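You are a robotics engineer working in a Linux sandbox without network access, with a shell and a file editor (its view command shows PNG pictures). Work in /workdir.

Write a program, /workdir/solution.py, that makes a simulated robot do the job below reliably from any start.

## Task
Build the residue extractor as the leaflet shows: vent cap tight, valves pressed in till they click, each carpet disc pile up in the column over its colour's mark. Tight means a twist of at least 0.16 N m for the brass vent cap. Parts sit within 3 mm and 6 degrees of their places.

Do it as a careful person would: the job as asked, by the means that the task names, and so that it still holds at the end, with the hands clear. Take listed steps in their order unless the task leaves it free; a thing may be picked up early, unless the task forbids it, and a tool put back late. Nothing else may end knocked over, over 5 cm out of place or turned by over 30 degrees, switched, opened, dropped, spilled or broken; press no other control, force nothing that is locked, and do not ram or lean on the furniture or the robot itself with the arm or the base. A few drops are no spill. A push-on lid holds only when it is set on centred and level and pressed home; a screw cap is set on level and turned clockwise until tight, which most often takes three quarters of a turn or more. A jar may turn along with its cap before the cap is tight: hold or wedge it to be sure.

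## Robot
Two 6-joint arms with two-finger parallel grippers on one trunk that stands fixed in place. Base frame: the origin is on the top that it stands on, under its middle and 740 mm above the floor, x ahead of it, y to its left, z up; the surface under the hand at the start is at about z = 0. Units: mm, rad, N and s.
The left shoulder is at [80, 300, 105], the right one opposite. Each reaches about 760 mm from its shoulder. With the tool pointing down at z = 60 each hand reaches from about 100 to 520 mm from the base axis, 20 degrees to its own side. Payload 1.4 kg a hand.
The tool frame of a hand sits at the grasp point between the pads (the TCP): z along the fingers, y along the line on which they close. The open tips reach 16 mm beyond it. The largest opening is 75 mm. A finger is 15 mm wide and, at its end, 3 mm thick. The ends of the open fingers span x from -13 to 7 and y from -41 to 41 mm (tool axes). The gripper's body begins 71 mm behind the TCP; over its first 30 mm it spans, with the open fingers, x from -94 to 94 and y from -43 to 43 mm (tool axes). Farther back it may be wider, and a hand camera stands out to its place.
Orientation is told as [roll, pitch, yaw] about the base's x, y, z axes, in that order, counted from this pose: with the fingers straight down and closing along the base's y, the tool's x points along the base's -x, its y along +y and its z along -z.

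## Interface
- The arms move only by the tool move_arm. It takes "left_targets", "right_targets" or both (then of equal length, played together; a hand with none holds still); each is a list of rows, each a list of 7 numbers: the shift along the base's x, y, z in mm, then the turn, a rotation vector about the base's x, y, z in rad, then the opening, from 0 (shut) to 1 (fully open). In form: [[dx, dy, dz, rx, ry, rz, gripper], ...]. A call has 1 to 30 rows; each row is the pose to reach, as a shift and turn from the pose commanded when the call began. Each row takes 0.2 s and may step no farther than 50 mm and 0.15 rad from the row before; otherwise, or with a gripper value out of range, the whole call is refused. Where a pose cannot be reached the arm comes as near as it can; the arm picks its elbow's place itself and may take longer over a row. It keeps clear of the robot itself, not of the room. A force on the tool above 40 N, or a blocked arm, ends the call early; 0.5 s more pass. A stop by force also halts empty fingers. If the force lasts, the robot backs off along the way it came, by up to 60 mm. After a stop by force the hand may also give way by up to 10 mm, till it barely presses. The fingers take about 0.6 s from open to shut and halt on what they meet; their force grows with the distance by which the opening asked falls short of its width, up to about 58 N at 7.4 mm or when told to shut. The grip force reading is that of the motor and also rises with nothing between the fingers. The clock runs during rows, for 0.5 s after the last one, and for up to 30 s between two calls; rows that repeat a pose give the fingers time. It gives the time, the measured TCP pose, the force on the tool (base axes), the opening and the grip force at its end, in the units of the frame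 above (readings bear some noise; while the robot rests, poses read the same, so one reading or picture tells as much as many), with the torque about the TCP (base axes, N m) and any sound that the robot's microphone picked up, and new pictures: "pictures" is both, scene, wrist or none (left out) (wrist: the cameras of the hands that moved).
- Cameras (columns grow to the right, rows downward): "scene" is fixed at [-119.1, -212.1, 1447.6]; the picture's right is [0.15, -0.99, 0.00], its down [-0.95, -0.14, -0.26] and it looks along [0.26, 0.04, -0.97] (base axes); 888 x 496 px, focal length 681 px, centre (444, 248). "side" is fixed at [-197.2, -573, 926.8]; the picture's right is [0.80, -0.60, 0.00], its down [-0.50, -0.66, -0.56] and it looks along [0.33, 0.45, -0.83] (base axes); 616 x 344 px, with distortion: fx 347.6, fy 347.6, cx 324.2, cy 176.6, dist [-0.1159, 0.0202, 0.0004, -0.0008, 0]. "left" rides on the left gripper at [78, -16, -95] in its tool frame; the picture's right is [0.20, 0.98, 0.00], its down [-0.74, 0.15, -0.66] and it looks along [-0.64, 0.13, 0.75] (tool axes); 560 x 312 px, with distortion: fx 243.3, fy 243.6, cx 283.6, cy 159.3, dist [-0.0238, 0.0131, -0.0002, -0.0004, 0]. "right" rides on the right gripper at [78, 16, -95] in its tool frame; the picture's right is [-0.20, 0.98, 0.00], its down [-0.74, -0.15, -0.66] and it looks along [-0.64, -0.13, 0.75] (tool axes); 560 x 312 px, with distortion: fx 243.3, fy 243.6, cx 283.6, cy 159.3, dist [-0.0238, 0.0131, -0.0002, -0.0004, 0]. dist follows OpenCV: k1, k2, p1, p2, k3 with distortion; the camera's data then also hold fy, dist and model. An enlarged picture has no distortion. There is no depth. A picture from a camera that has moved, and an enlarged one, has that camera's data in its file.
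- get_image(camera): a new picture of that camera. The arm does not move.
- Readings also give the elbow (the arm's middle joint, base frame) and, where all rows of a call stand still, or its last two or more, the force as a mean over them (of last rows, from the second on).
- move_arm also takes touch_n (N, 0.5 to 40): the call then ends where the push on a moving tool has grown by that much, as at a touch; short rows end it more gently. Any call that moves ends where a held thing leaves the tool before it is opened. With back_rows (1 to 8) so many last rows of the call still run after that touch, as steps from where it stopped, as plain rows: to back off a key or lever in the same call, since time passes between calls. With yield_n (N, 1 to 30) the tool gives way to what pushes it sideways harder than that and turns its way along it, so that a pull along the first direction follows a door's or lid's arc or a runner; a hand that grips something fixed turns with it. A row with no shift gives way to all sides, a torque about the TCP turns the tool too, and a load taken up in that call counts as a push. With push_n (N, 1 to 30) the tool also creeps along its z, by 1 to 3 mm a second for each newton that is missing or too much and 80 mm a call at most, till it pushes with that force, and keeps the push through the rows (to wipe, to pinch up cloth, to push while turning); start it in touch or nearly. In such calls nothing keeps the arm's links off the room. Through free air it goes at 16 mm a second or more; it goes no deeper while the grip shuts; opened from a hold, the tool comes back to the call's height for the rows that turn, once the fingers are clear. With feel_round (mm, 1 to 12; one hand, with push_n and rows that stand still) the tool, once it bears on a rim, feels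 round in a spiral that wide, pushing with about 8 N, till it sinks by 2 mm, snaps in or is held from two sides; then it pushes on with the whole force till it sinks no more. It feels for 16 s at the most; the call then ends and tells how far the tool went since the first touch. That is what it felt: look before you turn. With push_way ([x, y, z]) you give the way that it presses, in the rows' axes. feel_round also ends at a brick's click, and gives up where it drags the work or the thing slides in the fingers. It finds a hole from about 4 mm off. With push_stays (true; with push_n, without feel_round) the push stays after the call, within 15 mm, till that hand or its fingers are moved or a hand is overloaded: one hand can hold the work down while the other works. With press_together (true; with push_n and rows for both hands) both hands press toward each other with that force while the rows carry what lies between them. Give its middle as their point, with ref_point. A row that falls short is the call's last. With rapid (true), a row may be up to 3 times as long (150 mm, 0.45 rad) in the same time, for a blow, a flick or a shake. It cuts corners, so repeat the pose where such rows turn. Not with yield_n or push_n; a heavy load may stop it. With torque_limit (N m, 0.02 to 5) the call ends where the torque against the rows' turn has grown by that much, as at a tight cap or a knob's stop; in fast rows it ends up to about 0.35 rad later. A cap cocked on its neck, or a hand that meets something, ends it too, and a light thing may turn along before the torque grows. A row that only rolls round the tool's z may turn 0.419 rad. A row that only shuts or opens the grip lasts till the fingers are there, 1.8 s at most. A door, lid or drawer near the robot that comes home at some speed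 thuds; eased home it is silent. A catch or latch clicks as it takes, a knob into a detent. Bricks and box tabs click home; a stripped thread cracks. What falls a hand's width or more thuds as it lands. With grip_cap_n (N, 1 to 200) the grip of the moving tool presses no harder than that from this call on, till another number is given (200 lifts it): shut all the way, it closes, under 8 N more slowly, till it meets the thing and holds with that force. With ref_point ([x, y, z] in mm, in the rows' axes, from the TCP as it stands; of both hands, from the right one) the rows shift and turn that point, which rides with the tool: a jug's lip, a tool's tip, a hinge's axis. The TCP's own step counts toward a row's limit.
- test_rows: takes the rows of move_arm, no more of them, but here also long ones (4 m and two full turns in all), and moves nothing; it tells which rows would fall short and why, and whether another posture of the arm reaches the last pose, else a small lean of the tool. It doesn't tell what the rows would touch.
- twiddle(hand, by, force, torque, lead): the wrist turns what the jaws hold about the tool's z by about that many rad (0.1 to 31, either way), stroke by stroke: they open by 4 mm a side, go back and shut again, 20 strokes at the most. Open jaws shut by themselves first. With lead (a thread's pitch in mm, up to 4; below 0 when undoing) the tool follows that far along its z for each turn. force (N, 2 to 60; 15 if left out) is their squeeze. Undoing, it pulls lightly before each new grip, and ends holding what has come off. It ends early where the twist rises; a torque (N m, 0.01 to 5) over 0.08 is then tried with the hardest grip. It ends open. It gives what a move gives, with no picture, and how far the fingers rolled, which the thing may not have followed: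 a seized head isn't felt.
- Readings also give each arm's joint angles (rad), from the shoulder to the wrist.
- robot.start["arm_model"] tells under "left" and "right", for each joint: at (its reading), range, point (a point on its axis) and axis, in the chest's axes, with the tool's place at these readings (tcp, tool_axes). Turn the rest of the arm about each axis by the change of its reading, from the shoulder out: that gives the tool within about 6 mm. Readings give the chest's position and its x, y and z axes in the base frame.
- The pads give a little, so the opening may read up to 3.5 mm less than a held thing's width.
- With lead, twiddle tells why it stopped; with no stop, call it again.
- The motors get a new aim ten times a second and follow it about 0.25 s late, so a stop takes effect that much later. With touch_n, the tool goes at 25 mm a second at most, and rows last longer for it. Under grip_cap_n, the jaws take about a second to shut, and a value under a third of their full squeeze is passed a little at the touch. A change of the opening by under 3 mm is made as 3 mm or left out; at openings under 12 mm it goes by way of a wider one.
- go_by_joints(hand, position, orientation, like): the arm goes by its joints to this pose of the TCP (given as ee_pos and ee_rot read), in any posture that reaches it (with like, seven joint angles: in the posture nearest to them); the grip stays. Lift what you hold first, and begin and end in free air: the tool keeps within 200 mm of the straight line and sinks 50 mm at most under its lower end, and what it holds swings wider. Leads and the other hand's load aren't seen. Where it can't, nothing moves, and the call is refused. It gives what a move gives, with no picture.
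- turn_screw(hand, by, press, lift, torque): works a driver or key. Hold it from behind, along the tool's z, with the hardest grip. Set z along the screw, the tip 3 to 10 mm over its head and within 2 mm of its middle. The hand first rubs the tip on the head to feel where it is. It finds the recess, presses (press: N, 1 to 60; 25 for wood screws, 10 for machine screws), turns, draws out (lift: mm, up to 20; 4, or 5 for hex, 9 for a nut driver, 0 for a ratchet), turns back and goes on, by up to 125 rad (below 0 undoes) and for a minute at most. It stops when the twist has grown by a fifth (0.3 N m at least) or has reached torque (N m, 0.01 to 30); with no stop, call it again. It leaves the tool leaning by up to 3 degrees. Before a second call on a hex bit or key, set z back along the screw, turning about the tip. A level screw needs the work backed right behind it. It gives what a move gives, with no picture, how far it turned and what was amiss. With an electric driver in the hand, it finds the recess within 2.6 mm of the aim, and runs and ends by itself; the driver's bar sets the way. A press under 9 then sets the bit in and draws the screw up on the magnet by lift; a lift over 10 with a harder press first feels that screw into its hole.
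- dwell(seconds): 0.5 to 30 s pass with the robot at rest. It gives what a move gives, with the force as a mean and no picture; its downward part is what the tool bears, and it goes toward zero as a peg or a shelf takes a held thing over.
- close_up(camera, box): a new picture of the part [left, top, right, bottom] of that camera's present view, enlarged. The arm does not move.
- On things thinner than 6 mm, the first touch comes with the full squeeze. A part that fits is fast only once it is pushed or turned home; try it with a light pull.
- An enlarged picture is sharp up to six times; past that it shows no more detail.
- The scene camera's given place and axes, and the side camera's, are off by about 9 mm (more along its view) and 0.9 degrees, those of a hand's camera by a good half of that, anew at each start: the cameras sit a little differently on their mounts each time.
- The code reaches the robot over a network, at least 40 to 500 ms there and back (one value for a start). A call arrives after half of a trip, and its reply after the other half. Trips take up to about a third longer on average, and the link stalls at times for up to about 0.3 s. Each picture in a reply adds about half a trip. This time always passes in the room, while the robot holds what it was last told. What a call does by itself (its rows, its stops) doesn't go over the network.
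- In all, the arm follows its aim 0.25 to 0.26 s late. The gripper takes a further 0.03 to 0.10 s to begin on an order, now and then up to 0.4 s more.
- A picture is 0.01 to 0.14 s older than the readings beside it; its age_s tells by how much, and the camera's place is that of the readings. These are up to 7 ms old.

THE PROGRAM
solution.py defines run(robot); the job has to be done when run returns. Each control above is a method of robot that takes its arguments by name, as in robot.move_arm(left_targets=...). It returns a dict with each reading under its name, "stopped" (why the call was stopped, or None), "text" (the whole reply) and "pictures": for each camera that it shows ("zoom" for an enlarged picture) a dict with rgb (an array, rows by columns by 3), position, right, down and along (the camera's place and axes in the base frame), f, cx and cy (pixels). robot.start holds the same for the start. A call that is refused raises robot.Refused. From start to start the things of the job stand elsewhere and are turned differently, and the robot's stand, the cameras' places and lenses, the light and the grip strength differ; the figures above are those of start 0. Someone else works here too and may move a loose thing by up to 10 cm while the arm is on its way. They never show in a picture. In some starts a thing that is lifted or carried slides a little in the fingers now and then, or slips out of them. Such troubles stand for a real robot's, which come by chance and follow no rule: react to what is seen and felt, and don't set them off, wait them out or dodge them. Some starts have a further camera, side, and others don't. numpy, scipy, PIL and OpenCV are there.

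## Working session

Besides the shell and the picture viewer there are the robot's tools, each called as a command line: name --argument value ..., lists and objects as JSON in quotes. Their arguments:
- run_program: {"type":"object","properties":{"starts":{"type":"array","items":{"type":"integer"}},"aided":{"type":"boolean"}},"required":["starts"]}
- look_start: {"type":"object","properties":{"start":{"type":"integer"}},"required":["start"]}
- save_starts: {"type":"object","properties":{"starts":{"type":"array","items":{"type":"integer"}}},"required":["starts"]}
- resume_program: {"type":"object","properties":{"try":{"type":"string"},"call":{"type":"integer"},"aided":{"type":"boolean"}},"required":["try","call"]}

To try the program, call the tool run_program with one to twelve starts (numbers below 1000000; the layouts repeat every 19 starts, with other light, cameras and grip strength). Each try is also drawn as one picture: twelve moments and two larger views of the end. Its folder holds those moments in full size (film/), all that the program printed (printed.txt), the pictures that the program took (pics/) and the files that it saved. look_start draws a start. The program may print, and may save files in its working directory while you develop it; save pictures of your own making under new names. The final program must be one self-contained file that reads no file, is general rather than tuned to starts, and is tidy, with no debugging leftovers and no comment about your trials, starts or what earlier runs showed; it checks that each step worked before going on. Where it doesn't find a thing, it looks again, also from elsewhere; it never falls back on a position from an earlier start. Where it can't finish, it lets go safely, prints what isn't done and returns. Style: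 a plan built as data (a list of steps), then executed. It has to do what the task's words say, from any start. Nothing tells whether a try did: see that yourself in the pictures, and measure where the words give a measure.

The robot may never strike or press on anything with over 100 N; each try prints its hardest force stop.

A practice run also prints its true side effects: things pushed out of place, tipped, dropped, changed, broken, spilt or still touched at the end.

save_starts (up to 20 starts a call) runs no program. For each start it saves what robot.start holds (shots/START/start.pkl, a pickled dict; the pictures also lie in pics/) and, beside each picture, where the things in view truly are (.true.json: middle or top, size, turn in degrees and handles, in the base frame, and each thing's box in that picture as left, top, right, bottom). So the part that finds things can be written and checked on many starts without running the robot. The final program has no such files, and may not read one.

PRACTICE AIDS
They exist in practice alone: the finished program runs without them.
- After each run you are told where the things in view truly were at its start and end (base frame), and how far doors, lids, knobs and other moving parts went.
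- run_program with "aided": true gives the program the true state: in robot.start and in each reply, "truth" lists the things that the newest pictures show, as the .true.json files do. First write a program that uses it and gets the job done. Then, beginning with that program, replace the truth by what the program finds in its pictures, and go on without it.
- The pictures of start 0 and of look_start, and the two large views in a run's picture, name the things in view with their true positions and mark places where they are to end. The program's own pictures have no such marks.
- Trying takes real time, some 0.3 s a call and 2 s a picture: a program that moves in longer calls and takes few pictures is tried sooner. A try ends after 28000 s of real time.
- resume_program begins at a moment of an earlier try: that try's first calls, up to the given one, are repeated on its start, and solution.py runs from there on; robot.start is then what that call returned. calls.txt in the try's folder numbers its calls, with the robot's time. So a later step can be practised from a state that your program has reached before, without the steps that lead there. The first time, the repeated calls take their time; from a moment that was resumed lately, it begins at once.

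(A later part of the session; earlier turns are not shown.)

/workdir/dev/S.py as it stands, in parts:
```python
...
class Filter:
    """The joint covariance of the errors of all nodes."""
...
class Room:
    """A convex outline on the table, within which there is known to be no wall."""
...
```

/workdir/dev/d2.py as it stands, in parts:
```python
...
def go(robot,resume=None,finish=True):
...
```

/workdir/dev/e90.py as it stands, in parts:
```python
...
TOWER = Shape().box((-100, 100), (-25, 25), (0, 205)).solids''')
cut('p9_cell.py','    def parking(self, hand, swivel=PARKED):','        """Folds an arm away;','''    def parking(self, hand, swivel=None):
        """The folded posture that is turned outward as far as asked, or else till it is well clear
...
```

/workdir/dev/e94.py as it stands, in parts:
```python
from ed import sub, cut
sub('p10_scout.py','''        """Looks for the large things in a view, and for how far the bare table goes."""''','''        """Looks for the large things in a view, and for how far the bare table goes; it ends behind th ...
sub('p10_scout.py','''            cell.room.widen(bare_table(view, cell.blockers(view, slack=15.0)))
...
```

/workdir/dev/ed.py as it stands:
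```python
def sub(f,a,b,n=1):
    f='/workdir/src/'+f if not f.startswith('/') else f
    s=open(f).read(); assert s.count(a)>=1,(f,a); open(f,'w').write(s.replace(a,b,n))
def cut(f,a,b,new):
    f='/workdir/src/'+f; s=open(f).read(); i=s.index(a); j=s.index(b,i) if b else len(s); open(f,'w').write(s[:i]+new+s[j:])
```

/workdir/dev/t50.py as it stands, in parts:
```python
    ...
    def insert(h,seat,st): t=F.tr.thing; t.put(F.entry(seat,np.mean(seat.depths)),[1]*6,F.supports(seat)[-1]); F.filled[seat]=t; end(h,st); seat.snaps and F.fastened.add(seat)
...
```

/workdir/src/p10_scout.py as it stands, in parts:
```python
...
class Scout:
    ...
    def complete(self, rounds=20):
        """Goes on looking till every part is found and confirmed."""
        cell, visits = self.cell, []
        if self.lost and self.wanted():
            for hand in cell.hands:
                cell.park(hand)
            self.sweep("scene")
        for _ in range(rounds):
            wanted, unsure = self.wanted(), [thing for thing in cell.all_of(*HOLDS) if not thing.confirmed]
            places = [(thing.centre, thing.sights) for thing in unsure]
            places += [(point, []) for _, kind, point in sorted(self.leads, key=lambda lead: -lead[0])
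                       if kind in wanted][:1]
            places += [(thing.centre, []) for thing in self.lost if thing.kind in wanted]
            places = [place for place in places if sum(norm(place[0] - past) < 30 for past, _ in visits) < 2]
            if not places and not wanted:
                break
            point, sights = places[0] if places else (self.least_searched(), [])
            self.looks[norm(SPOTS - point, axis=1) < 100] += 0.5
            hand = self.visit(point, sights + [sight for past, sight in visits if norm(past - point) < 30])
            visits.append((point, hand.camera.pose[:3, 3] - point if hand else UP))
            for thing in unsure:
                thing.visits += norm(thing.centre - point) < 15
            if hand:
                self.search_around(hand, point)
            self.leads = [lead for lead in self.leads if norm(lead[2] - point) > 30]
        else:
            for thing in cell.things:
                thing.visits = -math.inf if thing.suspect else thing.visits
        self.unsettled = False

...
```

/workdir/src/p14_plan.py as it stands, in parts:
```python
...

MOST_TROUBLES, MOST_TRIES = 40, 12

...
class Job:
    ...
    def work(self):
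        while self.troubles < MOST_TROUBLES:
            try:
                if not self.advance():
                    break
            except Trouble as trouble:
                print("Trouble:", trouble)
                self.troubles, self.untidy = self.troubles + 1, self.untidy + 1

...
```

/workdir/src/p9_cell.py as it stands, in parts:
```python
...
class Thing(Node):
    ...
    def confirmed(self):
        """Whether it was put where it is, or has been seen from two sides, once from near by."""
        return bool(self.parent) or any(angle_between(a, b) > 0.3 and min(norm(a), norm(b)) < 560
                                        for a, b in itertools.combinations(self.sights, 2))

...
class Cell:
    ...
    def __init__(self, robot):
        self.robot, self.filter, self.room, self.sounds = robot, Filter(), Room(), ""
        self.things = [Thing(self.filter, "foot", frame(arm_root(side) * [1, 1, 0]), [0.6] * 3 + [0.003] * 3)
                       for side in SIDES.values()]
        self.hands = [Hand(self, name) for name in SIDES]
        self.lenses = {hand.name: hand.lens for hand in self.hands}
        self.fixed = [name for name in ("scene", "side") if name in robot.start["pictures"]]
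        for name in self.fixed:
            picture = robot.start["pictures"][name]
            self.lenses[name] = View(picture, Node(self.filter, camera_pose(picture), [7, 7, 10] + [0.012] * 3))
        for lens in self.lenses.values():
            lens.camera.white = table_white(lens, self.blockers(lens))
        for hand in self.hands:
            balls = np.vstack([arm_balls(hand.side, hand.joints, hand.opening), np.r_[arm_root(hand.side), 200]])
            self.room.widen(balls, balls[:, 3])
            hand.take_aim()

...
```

```bash
cd /workdir/runs; grep -H "TROUBLE" 02[5-9]_*/out.txt 03*/out.txt | sed 's/.*TROUBLE//' | sed 's/[0-9.]\+/N/g' | cut -c1-110 | sort | uniq -c | sort -rn | head -40; grep -H -B1 -A3 "write_off" 02[5-9]_*/out.txt 03*/out.txt | grep "doubt" | cut -c1-120
```

```text
     17  no way was found to bring a valve to its place
     11  the left arm did not get where it was sent
     10  no way was found to bring a vial to its place
      9  there is no room for the fingers at the valve
      8  the valve is no longer where it was
      7  there is no room for the fingers at the disc
      7  the right arm did not get where it was sent
      7  the disc would not go in
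      7  the disc is no longer where it was
      6  no way was found to bring a disc to its place
      5  the left arm cannot keep to a straight line
      4  the rack was not seen under the vial
      4  the column is no longer where it was
      4  no rack was found
      4  no lid was found
      3  the vial is no longer where it was
      3  the rack is no longer where it was
      3  the fingers did not close on the disc as they should
      3  the cap does not get tight
      3  no free path for the right arm
      2  the right arm was stopped: stopped in row N (right hand): the held thing left the tool; the commanded pose is
      2  the lid is no longer where it was
      2  the left arm was stopped: stopped in row N (left hand): the held thing left the tool; the commanded pose is n
      2  the fingers have missed the column
      2  the column would not go in
      2  the cap would not go in
      2  no valve was found
      1  the right arm was stopped: stopped in row N (right hand): the arm was blocked (arm near the robot's body); th
      1  the right arm cannot keep to a straight line
      1  the rack would not go in
      1  the lid would not go in
      1  the left arm was stopped: stopped in row N (left hand): the force on the tool passed its limit at N N (the re
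      1  the fingers have missed the valve
      1  the fingers have missed the rack
      1  the fingers did not close on the valve as they should
      1  the disc has slid too far in the fingers
      1  the disc has shifted in the fingers
      1  the disc does not sit right
      1  the cap is no longer where it was
      1  no way was found to bring a cap to its place
029_start277/out.txt-[390 542s]   doubt [ 419.74 -267.71   31.6 ] 80
030_start278/out.txt-[323 477s]   doubt [449.9  238.89  46.04] 40
030_start278/out.txt-[324 478s]   doubt [456.79 236.9    8.3 ] 80
032_start288/out.txt-[261 369s]   doubt [ 269.5  -210.44    8.3 ] 80
032_start296/out.txt-[531 990s]   doubt [ 357.66 -430.23   20.5 ] 80
```

```bash
cd /workdir/dev; cat > e95.py <<'E'
from ed import sub, cut
sub('p10_scout.py','''        """Goes on looking till every part is found and confirmed."""''','''        """Goes on looking till every part is found and confirmed: by turns at leads and at unsearched places."""''')
sub('p10_scout.py','        for _ in range(rounds):\n','        for count in range(rounds):\n')
sub('p10_scout.py','''                       if kind in wanted][:1]''','''                       if kind in wanted][:1 - count % 2]''')
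sub('p9_cell.py','''        self.robot, self.filter, self.room, self.sounds = robot, Filter(), Room(), ""
''','''        self.robot, self.filter, self.room, self.sounds, self.clock = robot, Filter(), Room(), "", 0.0
''')
sub('p9_cell.py','''        for hand in self.hands:
            if hand.name + "_ee_pos" in reply:''','''        self.clock = reply.get("time_s", self.clock)
        for hand in self.hands:
            if hand.name + "_ee_pos" in reply:''')
sub('p14_plan.py','MOST_TROUBLES, MOST_TRIES = 40, 12','MOST_TROUBLES, MOST_TRIES, MOST_SECONDS = 30, 12, 4000')
sub('p14_plan.py','while self.troubles < MOST_TROUBLES:','while self.troubles < MOST_TROUBLES and self.cell.clock < MOST_SECONDS:')
E
python e95.py; python build.py; cat wrapper.py; cat build.py
```

```text
import sys; sys.path.insert(0,'/workdir/dev')
import d2
d2.S.MOST_TROUBLES=14; d2.trimmed((),3400,6)
def run(robot): d2.go(robot)
import glob,sys
def source(): return '\n\n'.join(open(f).read() for f in sorted(glob.glob('/workdir/src/p*.py'),key=lambda f:int(f.split('/p')[-1].split('_')[0])))
if __name__=='__main__':
    open('/workdir/dev/S.py','w').write(source())
    if len(sys.argv)>1: open('/workdir/solution.py','w').write(source())
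```

```bash
cd /workdir/dev; cat > wrapper.py <<'E'
import sys; sys.path.insert(0,'/workdir/dev')
import d2
def run(robot): d2.go(robot)
E
cp wrapper.py ../solution.py; python -c "import d2; print(d2.S.MOST_SECONDS)"; rm -rf /workdir/src_bak7; cp -r ../src /workdir/src_bak7; df -h /workdir | tail -1; du -sh /workdir/runs
```

```text
4000
/dev/vda        252G   26G   56G  32% /
24G	/workdir/runs
```

run_program --starts '[304,305,307,308,311,313,315,316,317,319,321,322]'

```text
start 304: the program ran to its end; ended at 1684 s after 3863 calls; force stops 0; side effects: none; picture: runs/033_start304/film.png
truly, at the start (base frame, mm): orange vial rack middle [435.0, -8.0, 31.0], turned -83.0 degrees; white extractor lid middle [452.0, -270.0, 21.0], turned -80.0 degrees; collecting vial middle [157.0, -217.0, 28.0], turned -144.0 degrees; filter column middle [489.0, 264.0, 34.0], turned -159.0 degrees; blue carpet disc middle [206.0, -507.0, 7.0], turned -50.0 degrees; collecting vial middle [134.0, -425.0, 28.0], turned 143.0 degrees; filter column middle [402.0, 263.0, 34.0], turned 126.0 degrees; yellow carpet disc middle [401.0, -402.0, 10.0], turned -180.0 degrees; collecting vial middle [139.0, -99.0, 28.0], turned 180.0 degrees; filter column middle [222.0, 36.0, 34.0], turned -166.0 degrees; red carpet disc middle [454.0, -411.0, 7.0], turned -65.0 degrees; collecting vial middle [244.0, -337.0, 28.0], turned -111.0 degrees; filter column middle [95.0, 114.0, 34.0], turned 6.0 degrees; green carpet disc middle [420.0, -458.0, 7.0], turned 37.0 degrees; teal flow valve middle [179.0, -35.0, 10.0], turned -144.0 degrees; teal flow valve middle [318.0, 69.0, 10.0], turned -85.0 degrees
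truly, at the end (base frame, mm): orange vial rack middle [289.0, -109.0, 46.0], turned -90.0 degrees; white extractor lid middle [291.0, -110.0, 101.0], turned 90.0 degrees; collecting vial middle [289.0, -170.0, 47.0], turned -116.0 degrees; filter column middle [291.0, -51.0, 164.0], turned 142.0 degrees; blue carpet disc middle [206.0, -507.0, 7.0], turned -50.0 degrees; collecting vial middle [289.0, -49.0, 47.0], turned -30.0 degrees; filter column middle [291.0, -130.0, 164.0], turned 35.0 degrees; yellow carpet disc middle [401.0, -402.0, 10.0], turned -180.0 degrees; collecting vial middle [289.0, -130.0, 47.0], turned -165.0 degrees; filter column middle [58.0, 23.0, 11.0], turned 27.0 degrees; red carpet disc middle [454.0, -411.0, 7.0], turned -65.0 degrees; collecting vial middle [289.0, -89.0, 47.0], turned 10.0 degrees; filter column middle [291.0, -90.0, 164.0], turned -8.0 degrees; green carpet disc middle [420.0, -458.0, 7.0], turned 37.0 degrees; teal flow valve middle [291.0, -51.0, 127.0], turned 164.0 degrees; teal flow valve middle [291.0, -130.0, 127.0], turned -174.0 degrees
Trouble: the column is no longer where it was
Trouble: no way was found to bring a column to its place
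Trouble: no way was found to bring a column to its place
Trouble: no way was found to bring a column to its place
Trouble: no way was found to bring a column to its place
Trouble: no way was found to bring a column to its place
Trouble: no way was found to bring a column to its place
Trouble: no way was found to bring a column to its place
Trouble: no way was found to bring a column to its place
Trouble: no way was found to bring a column to its place
Trouble: no way was found to bring a column to its place
Trouble: no way was found to bring a column to its place
Trouble: no way was found to bring a column to its place
Not done: put column 4 into its valve; put the blue disc into its column; put the yellow disc into its column; put the red disc into its column; put the green disc into its column

start 305: the program ran to its end; ended at 2196 s after 2380 calls; force stops 0; side effects: none; picture: runs/033_start305/film.png
truly, at the start (base frame, mm): orange vial rack middle [410.0, 114.0, 31.0], turned 180.0 degrees; white extractor lid middle [419.0, -110.0, 21.0], turned 100.0 degrees; collecting vial middle [130.0, -394.0, 28.0], turned 101.0 degrees; filter column middle [158.0, 196.0, 34.0], turned 11.0 degrees; blue carpet disc middle [448.0, -434.0, 7.0], turned 69.0 degrees; collecting vial middle [170.0, -91.0, 28.0], turned 49.0 degrees; filter column middle [379.0, 254.0, 42.0], turned 3.0 degrees; yellow carpet disc middle [134.0, -163.0, 7.0], turned -53.0 degrees; collecting vial middle [287.0, -278.0, 28.0], turned 35.0 degrees; filter column middle [290.0, 343.0, 34.0], turned 121.0 degrees; red carpet disc middle [143.0, -348.0, 7.0], turned -48.0 degrees; collecting vial middle [456.0, -343.0, 28.0], turned 161.0 degrees; filter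 column middle [432.0, 38.0, 34.0], turned 137.0 degrees; green carpet disc middle [433.0, -243.0, 7.0], turned -98.0 degrees; teal flow valve middle [149.0, 14.0, 10.0], turned 5.0 degrees; teal flow valve middle [161.0, 267.0, 10.0], turned 85.0 degrees
truly, at the end (base frame, mm): white extractor lid middle [290.0, -60.0, 101.0], turned 90.0 degrees; filter column middle [290.0, -40.0, 164.0], turned -2.0 degrees; blue carpet disc middle [290.0, 0.0, 195.0], turned 135.0 degrees; filter column middle [290.0, -120.0, 164.0], turned -74.0 degrees; yellow carpet disc middle [290.0, -39.0, 195.0], turned -34.0 degrees; filter column middle [290.0, -79.0, 164.0], turned 27.0 degrees; red carpet disc middle [290.0, -79.0, 195.0], turned -77.0 degrees; filter column middle [290.0, 0.0, 164.0], turned 108.0 degrees; green carpet disc middle [291.0, -120.0, 195.0], turned -82.0 degrees; teal flow valve middle [290.0, -40.0, 127.0], turned -155.0 degrees; teal flow valve middle [290.0, -120.0, 127.0], turned 158.0 degrees; teal flow valve middle [290.0, -80.0, 127.0], turned -172.0 degrees; teal flow valve middle [290.0, 0.0, 127.0], turned -120.0 degrees; brass vent cap middle [290.0, -200.0, 89.0], turned -51.0 degrees; disc stand middle [290.0, -380.0, 9.0], turned -90.0 degrees; column stand middle [310.0, 210.0, 12.0], turned -90.0 degrees
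The extractor is built.

start 307: the program ran to its end; ended at 2081 s after 2485 calls; force stops 0; side effects: none; picture: runs/033_start307/film.png
truly, at the start (base frame, mm): orange vial rack middle [378.0, -32.0, 31.0], turned -90.0 degrees; white extractor lid middle [425.0, -286.0, 21.0], turned -97.0 degrees; collecting vial middle [508.0, -495.0, 28.0], turned -108.0 degrees; filter column middle [230.0, 280.0, 34.0], turned -66.0 degrees; blue carpet disc middle [410.0, -442.0, 7.0], turned 85.0 degrees; collecting vial middle [121.0, -144.0, 28.0], turned -136.0 degrees; filter column middle [450.0, 74.0, 34.0], turned -19.0 degrees; yellow carpet disc middle [161.0, -423.0, 7.0], turned 132.0 degrees; collecting vial middle [503.0, -447.0, 28.0], turned 130.0 degrees; filter column middle [87.0, -2.0, 34.0], turned 123.0 degrees; red carpet disc middle [147.0, -471.0, 7.0], turned -155.0 degrees; collecting vial middle [444.0, -122.0, 28.0], turned 71.0 degrees; filter column middle [212.0, 118.0, 42.0], turned 98.0 degrees; green carpet disc middle [202.0, -393.0, 7.0], turned 66.0 degrees; teal flow valve middle [308.0, 259.0, 10.0], turned 128.0 degrees; teal flow valve middle [134.0, 201.0, 10.0], turned -168.0 degrees
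truly, at the end (base frame, mm): orange vial rack middle [289.0, -111.0, 46.0], turned -90.0 degrees; white extractor lid middle [290.0, -109.0, 101.0], turned -90.0 degrees; collecting vial middle [289.0, -170.0, 47.0], turned -77.0 degrees; filter column middle [290.0, -169.0, 164.0], turned -82.0 degrees; blue carpet disc middle [290.0, -50.0, 195.0], turned -101.0 degrees; filter column middle [290.0, -50.0, 164.0], turned -5.0 degrees; yellow carpet disc middle [291.0, -89.0, 195.0], turned 177.0 degrees; filter column middle [291.0, -129.0, 164.0], turned 33.0 degrees; red carpet disc middle [291.0, -129.0, 195.0], turned -23.0 degrees; filter column middle [291.0, -89.0, 164.0], turned 51.0 degrees; green carpet disc middle [291.0, -169.0, 195.0], turned -173.0 degrees; teal flow valve middle [290.0, -129.0, 127.0], turned 166.0 degrees; teal flow valve middle [290.0, -169.0, 127.0], turned 164.0 degrees; teal flow valve middle [290.0, -50.0, 127.0], turned 135.0 degrees; teal flow valve middle [290.0, -89.0, 127.0], turned -172.0 degrees; brass vent cap middle [290.0, -250.0, 89.0], turned -66.0 degrees
Trouble: the valve is no longer where it was
Trouble: there is no room for the fingers at the valve
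The extractor is built.

start 308: the program ran to its end; ended at 2440 s after 1496 calls; force stops 0; side effects: none; picture: runs/033_start308/film.png
truly, at the start (base frame, mm): orange vial rack middle [390.0, -235.0, 31.0], turned 91.0 degrees; white extractor lid middle [444.0, -455.0, 21.0], turned -88.0 degrees; collecting vial middle [433.0, -589.0, 28.0], turned 156.0 degrees; filter column middle [241.0, 100.0, 34.0], turned -69.0 degrees; blue carpet disc middle [440.0, -677.0, 7.0], turned -137.0 degrees; collecting vial middle [186.0, -192.0, 28.0], turned -115.0 degrees; filter column middle [439.0, 115.0, 34.0], turned -64.0 degrees; yellow carpet disc middle [143.0, -383.0, 7.0], turned 173.0 degrees; collecting vial middle [135.0, -487.0, 28.0], turned -156.0 degrees; filter column middle [93.0, -140.0, 11.0], turned 169.0 degrees; red carpet disc middle [235.0, -702.0, 7.0], turned -155.0 degrees; collecting vial middle [141.0, -293.0, 28.0], turned -168.0 degrees; filter column middle [176.0, 7.0, 11.0], turned -144.0 degrees; green carpet disc middle [374.0, -449.0, 7.0], turned 113.0 degrees; teal flow valve middle [457.0, -86.0, 10.0], turned -116.0 degrees; teal flow valve middle [135.0, -57.0, 10.0], turned 62.0 degrees
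truly, at the end (base frame, mm): orange vial rack middle [289.0, -310.0, 46.0], turned 90.0 degrees; white extractor lid middle [291.0, -310.0, 101.0], turned -90.0 degrees; collecting vial middle [289.0, -331.0, 47.0], turned 110.0 degrees; filter column middle [291.0, -289.0, 164.0], turned -84.0 degrees; blue carpet disc middle [292.0, -248.0, 195.0], turned -87.0 degrees; collecting vial middle [289.0, -251.0, 47.0], turned -130.0 degrees; filter column middle [291.0, -249.0, 164.0], turned -90.0 degrees; yellow carpet disc middle [291.0, -289.0, 195.0], turned -162.0 degrees; collecting vial middle [289.0, -290.0, 47.0], turned 7.0 degrees; filter column middle [290.0, -330.0, 164.0], turned 174.0 degrees; red carpet disc middle [291.0, -330.0, 195.0], turned -93.0 degrees; collecting vial middle [290.0, -371.0, 47.0], turned -69.0 degrees; filter column middle [292.0, -370.0, 164.0], turned 29.0 degrees; green carpet disc middle [292.0, -370.0, 195.0], turned 40.0 degrees; teal flow valve middle [291.0, -249.0, 127.0], turned 134.0 degrees; teal flow valve middle [291.0, -289.0, 127.0], turned 74.0 degrees
The extractor is built.

start 311: the program ran to its end; ended at 1940 s after 1809 calls; force stops 0; side effects: none; picture: runs/033_start311/film.png
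truly, at the start (base frame, mm): orange vial rack middle [446.0, 66.0, 31.0], turned -86.0 degrees; white extractor lid middle [421.0, -144.0, 21.0], turned -71.0 degrees; collecting vial middle [133.0, -193.0, 28.0], turned -26.0 degrees; filter column middle [466.0, 276.0, 34.0], turned -139.0 degrees; blue carpet disc middle [283.0, -282.0, 7.0], turned 171.0 degrees; collecting vial middle [184.0, -95.0, 28.0], turned 171.0 degrees; filter column middle [370.0, 344.0, 34.0], turned -167.0 degrees; yellow carpet disc middle [313.0, -424.0, 7.0], turned 170.0 degrees; collecting vial middle [465.0, -342.0, 28.0], turned -37.0 degrees; filter column middle [155.0, 352.0, 34.0], turned 23.0 degrees; red carpet disc middle [224.0, -366.0, 11.0], turned -107.0 degrees; collecting vial middle [466.0, -406.0, 28.0], turned -50.0 degrees; filter column middle [210.0, 374.0, 34.0], turned 157.0 degrees; green carpet disc middle [180.0, -190.0, 7.0], turned 35.0 degrees; teal flow valve middle [573.0, 314.0, 10.0], turned 105.0 degrees; teal flow valve middle [149.0, 164.0, 10.0], turned -176.0 degrees
truly, at the end (base frame, mm): orange vial rack middle [289.0, -11.0, 46.0], turned -90.0 degrees; white extractor lid middle [290.0, -10.0, 101.0], turned -90.0 degrees; collecting vial middle [288.0, -72.0, 47.0], turned 36.0 degrees; filter column middle [290.0, 50.0, 164.0], turned 177.0 degrees; blue carpet disc middle [290.0, 51.0, 195.0], turned -144.0 degrees; collecting vial middle [289.0, 48.0, 47.0], turned -114.0 degrees; filter column middle [290.0, -29.0, 164.0], turned 86.0 degrees; yellow carpet disc middle [291.0, 10.0, 195.0], turned -103.0 degrees; collecting vial middle [289.0, -32.0, 47.0], turned 54.0 degrees; filter column middle [291.0, -68.0, 164.0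], turned 161.0 degrees; red carpet disc middle [290.0, -29.0, 199.0], turned -108.0 degrees; filter column middle [290.0, 10.0, 164.0], turned 10.0 degrees; green carpet disc middle [292.0, -67.0, 195.0], turned 80.0 degrees; teal flow valve middle [290.0, 50.0, 127.0], turned 119.0 degrees; teal flow valve middle [290.0, -29.0, 127.0], turned -179.0 degrees; teal flow valve middle [290.0, 10.0, 127.0], turned -163.0 degrees
Trouble: the disc does not sit right
Trouble: the fingers did not close on the disc as they should
The extractor is built.

start 313: the program ran to its end; ended at 2032 s after 1615 calls; force stops 0; side effects: none; picture: runs/033_start313/film.png
truly, at the start (base frame, mm): orange vial rack middle [432.0, -15.0, 31.0], turned -89.0 degrees; white extractor lid middle [457.0, -232.0, 21.0], turned -91.0 degrees; collecting vial middle [121.0, -482.0, 28.0], turned 124.0 degrees; filter column middle [179.0, 11.0, 34.0], turned -163.0 degrees; blue carpet disc middle [388.0, -386.0, 10.0], turned 128.0 degrees; collecting vial middle [287.0, -330.0, 28.0], turned 164.0 degrees; filter column middle [424.0, 269.0, 34.0], turned 172.0 degrees; yellow carpet disc middle [329.0, -371.0, 11.0], turned 111.0 degrees; collecting vial middle [158.0, -93.0, 28.0], turned -88.0 degrees; filter column middle [257.0, 53.0, 34.0], turned 78.0 degrees; red carpet disc middle [199.0, -341.0, 7.0], turned 65.0 degrees; collecting vial middle [510.0, -376.0, 28.0], turned -65.0 degrees; filter column middle [175.0, -44.0, 34.0], turned 156.0 degrees; green carpet disc middle [262.0, -474.0, 7.0], turned 156.0 degrees; teal flow valve middle [466.0, 159.0, 10.0], turned 62.0 degrees; teal flow valve middle [106.0, 7.0, 10.0], turned 129.0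 degrees
truly, at the end (base frame, mm): orange vial rack middle [289.0, -111.0, 46.0], turned -90.0 degrees; white extractor lid middle [291.0, -110.0, 101.0], turned -90.0 degrees; filter column middle [291.0, -170.0, 164.0], turned -176.0 degrees; blue carpet disc middle [291.0, -50.0, 195.0], turned 173.0 degrees; filter column middle [291.0, -130.0, 164.0], turned 80.0 degrees; yellow carpet disc middle [293.0, -95.0, 195.0], turned -115.0 degrees; filter column middle [291.0, -50.0, 164.0], turned 61.0 degrees; red carpet disc middle [291.0, -130.0, 195.0], turned 157.0 degrees; filter column middle [292.0, -93.0, 164.0], turned 162.0 degrees; green carpet disc middle [291.0, -169.0, 195.0], turned -127.0 degrees; teal flow valve middle [291.0, -130.0, 127.0], turned 165.0 degrees; teal flow valve middle [291.0, -170.0, 127.0], turned 148.0 degrees; teal flow valve middle [291.0, -91.0, 128.0], turned 166.0 degrees; teal flow valve middle [291.0, -50.0, 127.0], turned 120.0 degrees; brass vent cap middle [290.0, -250.0, 89.0], turned -168.0 degrees; disc stand middle [276.0, -408.0, 9.0], turned -83.0 degrees
Trouble: the valve would not go in
Trouble: the disc does not sit right
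Trouble: the fingers did not close on the disc as they should
The extractor is built.

start 315: the program ran to its end; ended at 2075 s after 1735 calls; force stops 0; side effects: none; picture: runs/033_start315/film.png
truly, at the start (base frame, mm): orange vial rack middle [423.0, -260.0, 31.0], turned -80.0 degrees; white extractor lid middle [441.0, -474.0, 21.0], turned -90.0 degrees; collecting vial middle [562.0, -671.0, 28.0], turned 160.0 degrees; filter column middle [227.0, -147.0, 34.0], turned -173.0 degrees; blue carpet disc middle [347.0, -621.0, 15.0], turned -5.0 degrees; collecting vial middle [326.0, -565.0, 28.0], turned -148.0 degrees; filter column middle [220.0, -46.0, 42.0], turned -128.0 degrees; yellow carpet disc middle [208.0, -502.0, 7.0], turned -104.0 degrees; collecting vial middle [75.0, -544.0, 28.0], turned 63.0 degrees; filter column middle [89.0, -84.0, 34.0], turned -162.0 degrees; red carpet disc middle [129.0, -425.0, 7.0], turned 72.0 degrees; collecting vial middle [130.0, -563.0, 28.0], turned 122.0 degrees; filter column middle [462.0, -88.0, 34.0], turned -40.0 degrees; green carpet disc middle [366.0, -417.0, 7.0], turned -153.0 degrees; teal flow valve middle [135.0, 24.0, 10.0], turned -147.0 degrees; teal flow valve middle [162.0, -372.0, 10.0], turned 175.0 degrees
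truly, at the end (base frame, mm): orange vial rack middle [289.0, -310.0, 46.0], turned -90.0 degrees; white extractor lid middle [290.0, -310.0, 101.0], turned -90.0 degrees; collecting vial middle [289.0, -370.0, 47.0], turned 173.0 degrees; filter column middle [290.0, -370.0, 164.0], turned 97.0 degrees; blue carpet disc middle [292.0, -250.0, 195.0], turned 155.0 degrees; collecting vial middle [289.0, -290.0, 47.0], turned -18.0 degrees; filter column middle [291.0, -250.0, 164.0], turned -175.0 degrees; yellow carpet disc middle [291.0, -290.0, 195.0], turned -61.0 degrees; collecting vial middle [290.0, -250.0, 47.0], turned 151.0 degrees; filter column middle [291.0, -330.0, 164.0], turned 168.0 degrees; red carpet disc middle [291.0, -330.0, 195.0], turned 145.0 degrees; collecting vial middle [289.0, -330.0, 47.0], turned 105.0 degrees; filter column middle [290.0, -290.0, 164.0], turned -27.0 degrees; green carpet disc middle [291.0, -371.0, 195.0], turned -60.0 degrees; teal flow valve middle [290.0, -290.0, 127.0], turned -142.0 degrees; teal flow valve middle [290.0, -330.0, 127.0], turned -144.0 degrees
Trouble: the right arm was stopped: stopped in row 6 (right hand): the held thing left the tool; the commanded pose is now the measured one
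The extractor is built.

start 316: the program ran to its end; ended at 1827 s after 1732 calls; force stops 0; side effects: none; picture: runs/033_start316/film.png
truly, at the start (base frame, mm): orange vial rack middle [430.0, 20.0, 31.0], turned -90.0 degrees; white extractor lid middle [392.0, -192.0, 21.0], turned -89.0 degrees; collecting vial middle [351.0, -444.0, 28.0], turned -113.0 degrees; filter column middle [83.0, 111.0, 34.0], turned 95.0 degrees; blue carpet disc middle [231.0, -421.0, 7.0], turned -109.0 degrees; collecting vial middle [498.0, -324.0, 28.0], turned -164.0 degrees; filter column middle [300.0, 203.0, 19.0], turned -115.0 degrees; yellow carpet disc middle [450.0, -331.0, 7.0], turned 54.0 degrees; collecting vial middle [159.0, -150.0, 28.0], turned 136.0 degrees; filter column middle [82.0, 7.0, 34.0], turned -142.0 degrees; red carpet disc middle [295.0, -275.0, 7.0], turned 99.0 degrees; collecting vial middle [152.0, -390.0, 28.0], turned 41.0 degrees; filter column middle [308.0, 91.0, 34.0], turned -154.0 degrees; green carpet disc middle [104.0, -171.0, 7.0], turned 11.0 degrees; teal flow valve middle [367.0, 102.0, 10.0], turned -28.0 degrees; teal flow valve middle [115.0, 177.0, 10.0], turned -30.0 degrees
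truly, at the end (base frame, mm): orange vial rack middle [289.0, -61.0, 46.0], turned -90.0 degrees; white extractor lid middle [291.0, -59.0, 101.0], turned -90.0 degrees; filter column middle [290.0, -39.0, 164.0], turned 66.0 degrees; blue carpet disc middle [291.0, 1.0, 195.0], turned 26.0 degrees; collecting vial middle [289.0, -41.0, 47.0], turned -72.0 degrees; filter column middle [292.0, -120.0, 164.0], turned -65.0 degrees; yellow carpet disc middle [291.0, -39.0, 195.0], turned 100.0 degrees; filter column middle [290.0, -80.0, 164.0], turned -69.0 degrees; red carpet disc middle [291.0, -79.0, 195.0], turned 145.0 degrees; collecting vial middle [289.0, -81.0, 47.0], turned -154.0 degrees; filter column middle [291.0, 1.0, 164.0], turned -168.0 degrees; green carpet disc middle [292.0, -120.0, 195.0], turned 87.0 degrees; teal flow valve middle [291.0, -39.0, 127.0], turned 179.0 degrees; teal flow valve middle [291.0, 1.0, 127.0], turned 103.0 degrees; teal flow valve middle [291.0, -79.0, 127.0], turned -173.0 degrees; teal flow valve middle [291.0, -119.0, 127.0], turned 158.0 degrees
Trouble: the lid is no longer where it was
Trouble: the column does not sit right
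The extractor is built.

start 317: the program ran to its end; ended at 1830 s after 1762 calls; force stops 0; side effects: none; picture: runs/033_start317/film.png
truly, at the start (base frame, mm): orange vial rack middle [435.0, 16.0, 31.0], turned -96.0 degrees; white extractor lid middle [414.0, -193.0, 21.0], turned -93.0 degrees; collecting vial middle [167.0, -53.0, 28.0], turned -78.0 degrees; filter column middle [393.0, 328.0, 34.0], turned -18.0 degrees; blue carpet disc middle [151.0, -253.0, 7.0], turned -1.0 degrees; collecting vial middle [77.0, -12.0, 28.0], turned 71.0 degrees; filter column middle [459.0, 220.0, 34.0], turned 171.0 degrees; yellow carpet disc middle [326.0, -319.0, 7.0], turned -166.0 degrees; collecting vial middle [361.0, -68.0, 28.0], turned 91.0 degrees; filter column middle [124.0, 128.0, 34.0], turned -92.0 degrees; red carpet disc middle [361.0, -428.0, 7.0], turned -64.0 degrees; collecting vial middle [64.0, -158.0, 28.0], turned 146.0 degrees; filter column middle [271.0, 107.0, 34.0], turned 81.0 degrees; green carpet disc middle [296.0, -469.0, 7.0], turned 24.0 degrees; teal flow valve middle [351.0, 82.0, 10.0], turned 16.0 degrees; teal flow valve middle [343.0, 135.0, 10.0], turned 143.0 degrees
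truly, at the end (base frame, mm): orange vial rack middle [289.0, -61.0, 46.0], turned -90.0 degrees; white extractor lid middle [290.0, -60.0, 101.0], turned -90.0 degrees; filter column middle [290.0, -79.0, 164.0], turned -92.0 degrees; blue carpet disc middle [290.0, 1.0, 195.0], turned 178.0 degrees; filter column middle [290.0, -39.0, 164.0], turned 111.0 degrees; yellow carpet disc middle [290.0, -39.0, 195.0], turned -27.0 degrees; filter column middle [290.0, -119.0, 164.0], turned -124.0 degrees; red carpet disc middle [290.0, -78.0, 195.0], turned 14.0 degrees; filter column middle [290.0, 0.0, 164.0], turned 80.0 degrees; green carpet disc middle [290.0, -119.0, 195.0], turned 115.0 degrees; teal flow valve middle [290.0, -40.0, 127.0], turned 166.0 degrees; teal flow valve middle [290.0, -120.0, 127.0], turned 124.0 degrees; teal flow valve middle [290.0, -80.0, 127.0], turned -180.0 degrees; teal flow valve middle [290.0, 0.0, 127.0], turned 166.0 degrees; brass vent cap middle [290.0, -200.0, 89.0], turned -67.0 degrees; disc stand middle [338.0, -353.0, 9.0], turned -89.0 degrees
Trouble: the valve would not go in
The extractor is built.

start 319: the program ran to its end; ended at 1943 s after 1937 calls; force stops 0; side effects: none; picture: runs/033_start319/film.png
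truly, at the start (base frame, mm): orange vial rack middle [411.0, -1.0, 31.0], turned -91.0 degrees; white extractor lid middle [447.0, -228.0, 21.0], turned -92.0 degrees; collecting vial middle [187.0, 26.0, 28.0], turned 92.0 degrees; filter column middle [132.0, 34.0, 34.0], turned 59.0 degrees; blue carpet disc middle [371.0, -233.0, 7.0], turned -6.0 degrees; collecting vial middle [420.0, -472.0, 28.0], turned -169.0 degrees; filter column middle [219.0, 76.0, 34.0], turned 16.0 degrees; yellow carpet disc middle [253.0, -389.0, 7.0], turned -75.0 degrees; collecting vial middle [89.0, -137.0, 28.0], turned 36.0 degrees; filter column middle [196.0, 297.0, 34.0], turned 31.0 degrees; red carpet disc middle [417.0, -518.0, 7.0], turned -119.0 degrees; collecting vial middle [362.0, -382.0, 28.0], turned -45.0 degrees; filter column middle [484.0, 31.0, 34.0], turned -175.0 degrees; green carpet disc middle [235.0, -328.0, 7.0], turned 8.0 degrees; teal flow valve middle [289.0, 53.0, 10.0], turned 20.0 degrees; teal flow valve middle [324.0, 251.0, 10.0], turned -113.0 degrees
truly, at the end (base frame, mm): orange vial rack middle [290.0, -111.0, 46.0], turned -90.0 degrees; white extractor lid middle [464.0, -168.0, 30.0], turned 60.0 degrees; collecting vial middle [290.0, -171.0, 47.0], turned 31.0 degrees; filter column middle [537.0, -283.0, 12.0], turned 161.0 degrees; blue carpet disc middle [347.0, -217.0, 7.0], turned -11.0 degrees; collecting vial middle [290.0, -131.0, 47.0], turned -49.0 degrees; filter column middle [374.0, -323.0, 11.0], turned -85.0 degrees; yellow carpet disc middle [253.0, -389.0, 7.0], turned -75.0 degrees; collecting vial middle [289.0, -92.0, 47.0], turned 65.0 degrees; filter column middle [380.0, -215.0, 11.0], turned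 -70.0 degrees; red carpet disc middle [417.0, -518.0, 7.0], turned -119.0 degrees; collecting vial middle [290.0, -51.0, 47.0], turned 60.0 degrees; filter column middle [367.0, -277.0, 12.0], turned -28.0 degrees; green carpet disc middle [235.0, -328.0, 7.0], turned 8.0 degrees; teal flow valve middle [454.0, -232.0, 17.0], turned -144.0 degrees; teal flow valve middle [474.0, -197.0, 17.0], turned -161.0 degrees
Trouble: the valve is no longer where it was
Trouble: the disc is no longer where it was
Trouble: no way was found to bring a disc to its place
Trouble: no way was found to bring a disc to its place
Trouble: no way was found to bring a disc to its place
Trouble: no way was found to bring a disc to its place
Trouble: no way was found to bring a disc to its place
Trouble: no way was found to bring a disc to its place
Trouble: no way was found to bring a disc to its place
Trouble: no way was found to bring a disc to its place
Trouble: no way was found to bring a disc to its place
Trouble: no way was found to bring a disc to its place
Trouble: no way was found to bring a disc to its place
Not done: put the blue disc into its column; put the yellow disc into its column; put the red disc into its column; put the green disc into its column

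start 321: the program ran to its end; ended at 2091 s after 1590 calls; force stops 0; side effects: none; picture: runs/033_start321/film.png
truly, at the start (base frame, mm): orange vial rack middle [456.0, -63.0, 31.0], turned 136.0 degrees; white extractor lid middle [637.0, -201.0, 21.0], turned -46.0 degrees; collecting vial middle [602.0, -263.0, 28.0], turned 74.0 degrees; filter column middle [282.0, 99.0, 34.0], turned 164.0 degrees; blue carpet disc middle [641.0, -540.0, 7.0], turned -26.0 degrees; collecting vial middle [759.0, -435.0, 28.0], turned 157.0 degrees; filter column middle [375.0, 147.0, 34.0], turned 124.0 degrees; yellow carpet disc middle [493.0, -473.0, 7.0], turned -119.0 degrees; collecting vial middle [344.0, -377.0, 28.0], turned 70.0 degrees; filter column middle [284.0, 199.0, 34.0], turned -16.0 degrees; red carpet disc middle [465.0, -396.0, 7.0], turned 136.0 degrees; collecting vial middle [496.0, -559.0, 28.0], turned -127.0 degrees; filter column middle [190.0, 42.0, 13.0], turned -117.0 degrees; green carpet disc middle [731.0, -336.0, 15.0], turned 175.0 degrees; teal flow valve middle [268.0, -99.0, 10.0], turned 100.0 degrees; teal flow valve middle [140.0, 55.0, 10.0], turned 126.0 degrees
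truly, at the end (base frame, mm): orange vial rack middle [424.0, -226.0, 46.0], turned 135.0 degrees; white extractor lid middle [424.0, -227.0, 101.0], turned -45.0 degrees; collecting vial middle [437.0, -240.0, 47.0], turned 30.0 degrees; filter column middle [382.0, -185.0, 164.0], turned 118.0 degrees; blue carpet disc middle [382.0, -185.0, 195.0], turned 6.0 degrees; collecting vial middle [465.0, -268.0, 47.0], turned -119.0 degrees; filter column middle [410.0, -213.0, 164.0], turned 33.0 degrees; yellow carpet disc middle [410.0, -213.0, 195.0], turned -86.0 degrees; collecting vial middle [382.0, -183.0, 47.0], turned 129.0 degrees; filter column middle [438.0, -241.0, 164.0], turned -107.0 degrees; red carpet disc middle [439.0, -241.0, 195.0], turned 119.0 degrees; collecting vial middle [409.0, -211.0, 47.0], turned -144.0 degrees; filter column middle [467.0, -270.0, 164.0], turned -174.0 degrees; green carpet disc middle [743.0, -333.0, 11.0], turned 134.0 degrees; teal flow valve middle [438.0, -241.0, 127.0], turned -167.0 degrees; teal flow valve middle [410.0, -213.0, 127.0], turned -133.0 degrees
Trouble: the vial is no longer where it was
Trouble: the right arm did not get where it was sent
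Trouble: the fingers did not close on the disc as they should
Trouble: no way was found to bring a disc to its place
Trouble: no way was found to bring a disc to its place
Trouble: no way was found to bring a disc to its place
Trouble: no way was found to bring a disc to its place
Trouble: no way was found to bring a disc to its place
Trouble: no way was found to bring a disc to its place
Trouble: no way was found to bring a disc to its place
Trouble: no way was found to bring a disc to its place
Trouble: no way was found to bring a disc to its place
Trouble: no way was found to bring a disc to its place
Not done: put the green disc into its column

start 322: the program ran to its end; ended at 2192 s after 1588 calls; force stops 0; side effects: none; picture: runs/033_start322/film.png
truly, at the start (base frame, mm): orange vial rack middle [431.0, -21.0, 31.0], turned -67.0 degrees; white extractor lid middle [419.0, -239.0, 21.0], turned -112.0 degrees; collecting vial middle [163.0, -147.0, 28.0], turned 113.0 degrees; filter column middle [478.0, 155.0, 34.0], turned -101.0 degrees; blue carpet disc middle [336.0, -500.0, 7.0], turned -50.0 degrees; collecting vial middle [456.0, -399.0, 28.0], turned 102.0 degrees; filter column middle [472.0, 255.0, 34.0], turned -79.0 degrees; yellow carpet disc middle [282.0, -379.0, 7.0], turned -177.0 degrees; collecting vial middle [124.0, -477.0, 28.0], turned -113.0 degrees; filter column middle [267.0, 60.0, 34.0], turned -140.0 degrees; red carpet disc middle [169.0, -382.0, 7.0], turned 124.0 degrees; collecting vial middle [199.0, -322.0, 28.0], turned 132.0 degrees; filter column middle [446.0, 128.0, 12.0], turned 81.0 degrees; green carpet disc middle [261.0, -521.0, 7.0], turned -124.0 degrees; teal flow valve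 middle [271.0, 165.0, 17.0], turned -89.0 degrees; teal flow valve middle [192.0, 220.0, 10.0], turned 144.0 degrees
truly, at the end (base frame, mm): orange vial rack middle [289.0, -111.0, 46.0], turned -90.0 degrees; white extractor lid middle [290.0, -110.0, 101.0], turned -90.0 degrees; filter column middle [291.0, -89.0, 164.0], turned -179.0 degrees; blue carpet disc middle [291.0, -49.0, 195.0], turned 39.0 degrees; filter column middle [291.0, -129.0, 164.0], turned -157.0 degrees; yellow carpet disc middle [291.0, -88.0, 195.0], turned -113.0 degrees; filter column middle [291.0, -50.0, 164.0], turned -157.0 degrees; red carpet disc middle [291.0, -129.0, 195.0], turned -98.0 degrees; filter column middle [290.0, -170.0, 164.0], turned 19.0 degrees; green carpet disc middle [289.0, -171.0, 195.0], turned -48.0 degrees; teal flow valve middle [291.0, -89.0, 127.0], turned 169.0 degrees; teal flow valve middle [290.0, -130.0, 127.0], turned 139.0 degrees; teal flow valve middle [291.0, -50.0, 127.0], turned 120.0 degrees; teal flow valve middle [290.0, -170.0, 127.0], turned 154.0 degrees; brass vent cap middle [290.0, -250.0, 89.0], turned 153.0 degrees; disc stand middle [290.0, -430.0, 9.0], turned -90.0 degrees
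The extractor is built.
```

```bash
cd /workdir/dev; grep "PICK\|TROUBLE\|=====\|clearing" ../runs/033_start319/out.txt | cut -c1-150 | sed -n '38,100p'
```

```text
[1347 1463s]   PICK right column@[199,298,33] final lean 56 h 60.50 cost 0.16 0.41
[1407 1544s] ===== put the blue disc into its column cpu 145.97
[1407 1544s]   PICK right disc@[372,-234,6] final lean 32 h 10 cost 0.32 2.10
[1414 1557s]   TROUBLE the disc is no longer where it was
[1414 1557s] ===== put the blue disc into its column cpu 147.79
[1459 1572s]   clearing_trip [disc@[349,-218,6]]
[1459 1572s]   TROUBLE no way was found to bring a disc to its place
[1459 1572s] ===== put the blue disc into its column cpu 152.36
[1505 1607s]   clearing_trip [disc@[349,-218,6]]
[1505 1607s]   TROUBLE no way was found to bring a disc to its place
[1505 1607s] ===== put the blue disc into its column cpu 159.65
[1551 1636s]   clearing_trip [disc@[349,-217,6]]
[1551 1636s]   TROUBLE no way was found to bring a disc to its place
[1551 1636s] ===== put the blue disc into its column cpu 167.21
[1597 1674s]   clearing_trip [disc@[349,-218,6]]
[1597 1674s]   TROUBLE no way was found to bring a disc to its place
[1597 1674s] ===== put the blue disc into its column cpu 172.72
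[1643 1701s]   clearing_trip [disc@[349,-218,6]]
[1643 1701s]   TROUBLE no way was found to bring a disc to its place
[1643 1701s] ===== put the blue disc into its column cpu 179.86
[1689 1738s]   clearing_trip [disc@[349,-218,6]]
[1689 1738s]   TROUBLE no way was found to bring a disc to its place
[1689 1738s] ===== put the blue disc into its column cpu 186.10
[1735 1766s]   clearing_trip [disc@[349,-217,6]]
[1735 1766s]   TROUBLE no way was found to bring a disc to its place
[1735 1766s] ===== put the blue disc into its column cpu 193.91
[1781 1804s]   clearing_trip [disc@[349,-217,6]]
[1781 1804s]   TROUBLE no way was found to bring a disc to its place
[1781 1804s] ===== put the blue disc into its column cpu 200.08
[1827 1831s]   clearing_trip [disc@[349,-217,6]]
[1827 1831s]   TROUBLE no way was found to bring a disc to its place
[1827 1831s] ===== put the blue disc into its column cpu 205.91
[1874 1867s]   clearing_trip [disc@[349,-217,6]]
[1874 1867s]   TROUBLE no way was found to bring a disc to its place
[1874 1867s] ===== put the blue disc into its column cpu 211.96
[1920 1895s]   clearing_trip [disc@[349,-217,6]]
[1920 1895s]   TROUBLE no way was found to bring a disc to its place
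[1920 1895s] ===== put the blue disc into its column cpu 217.94
```

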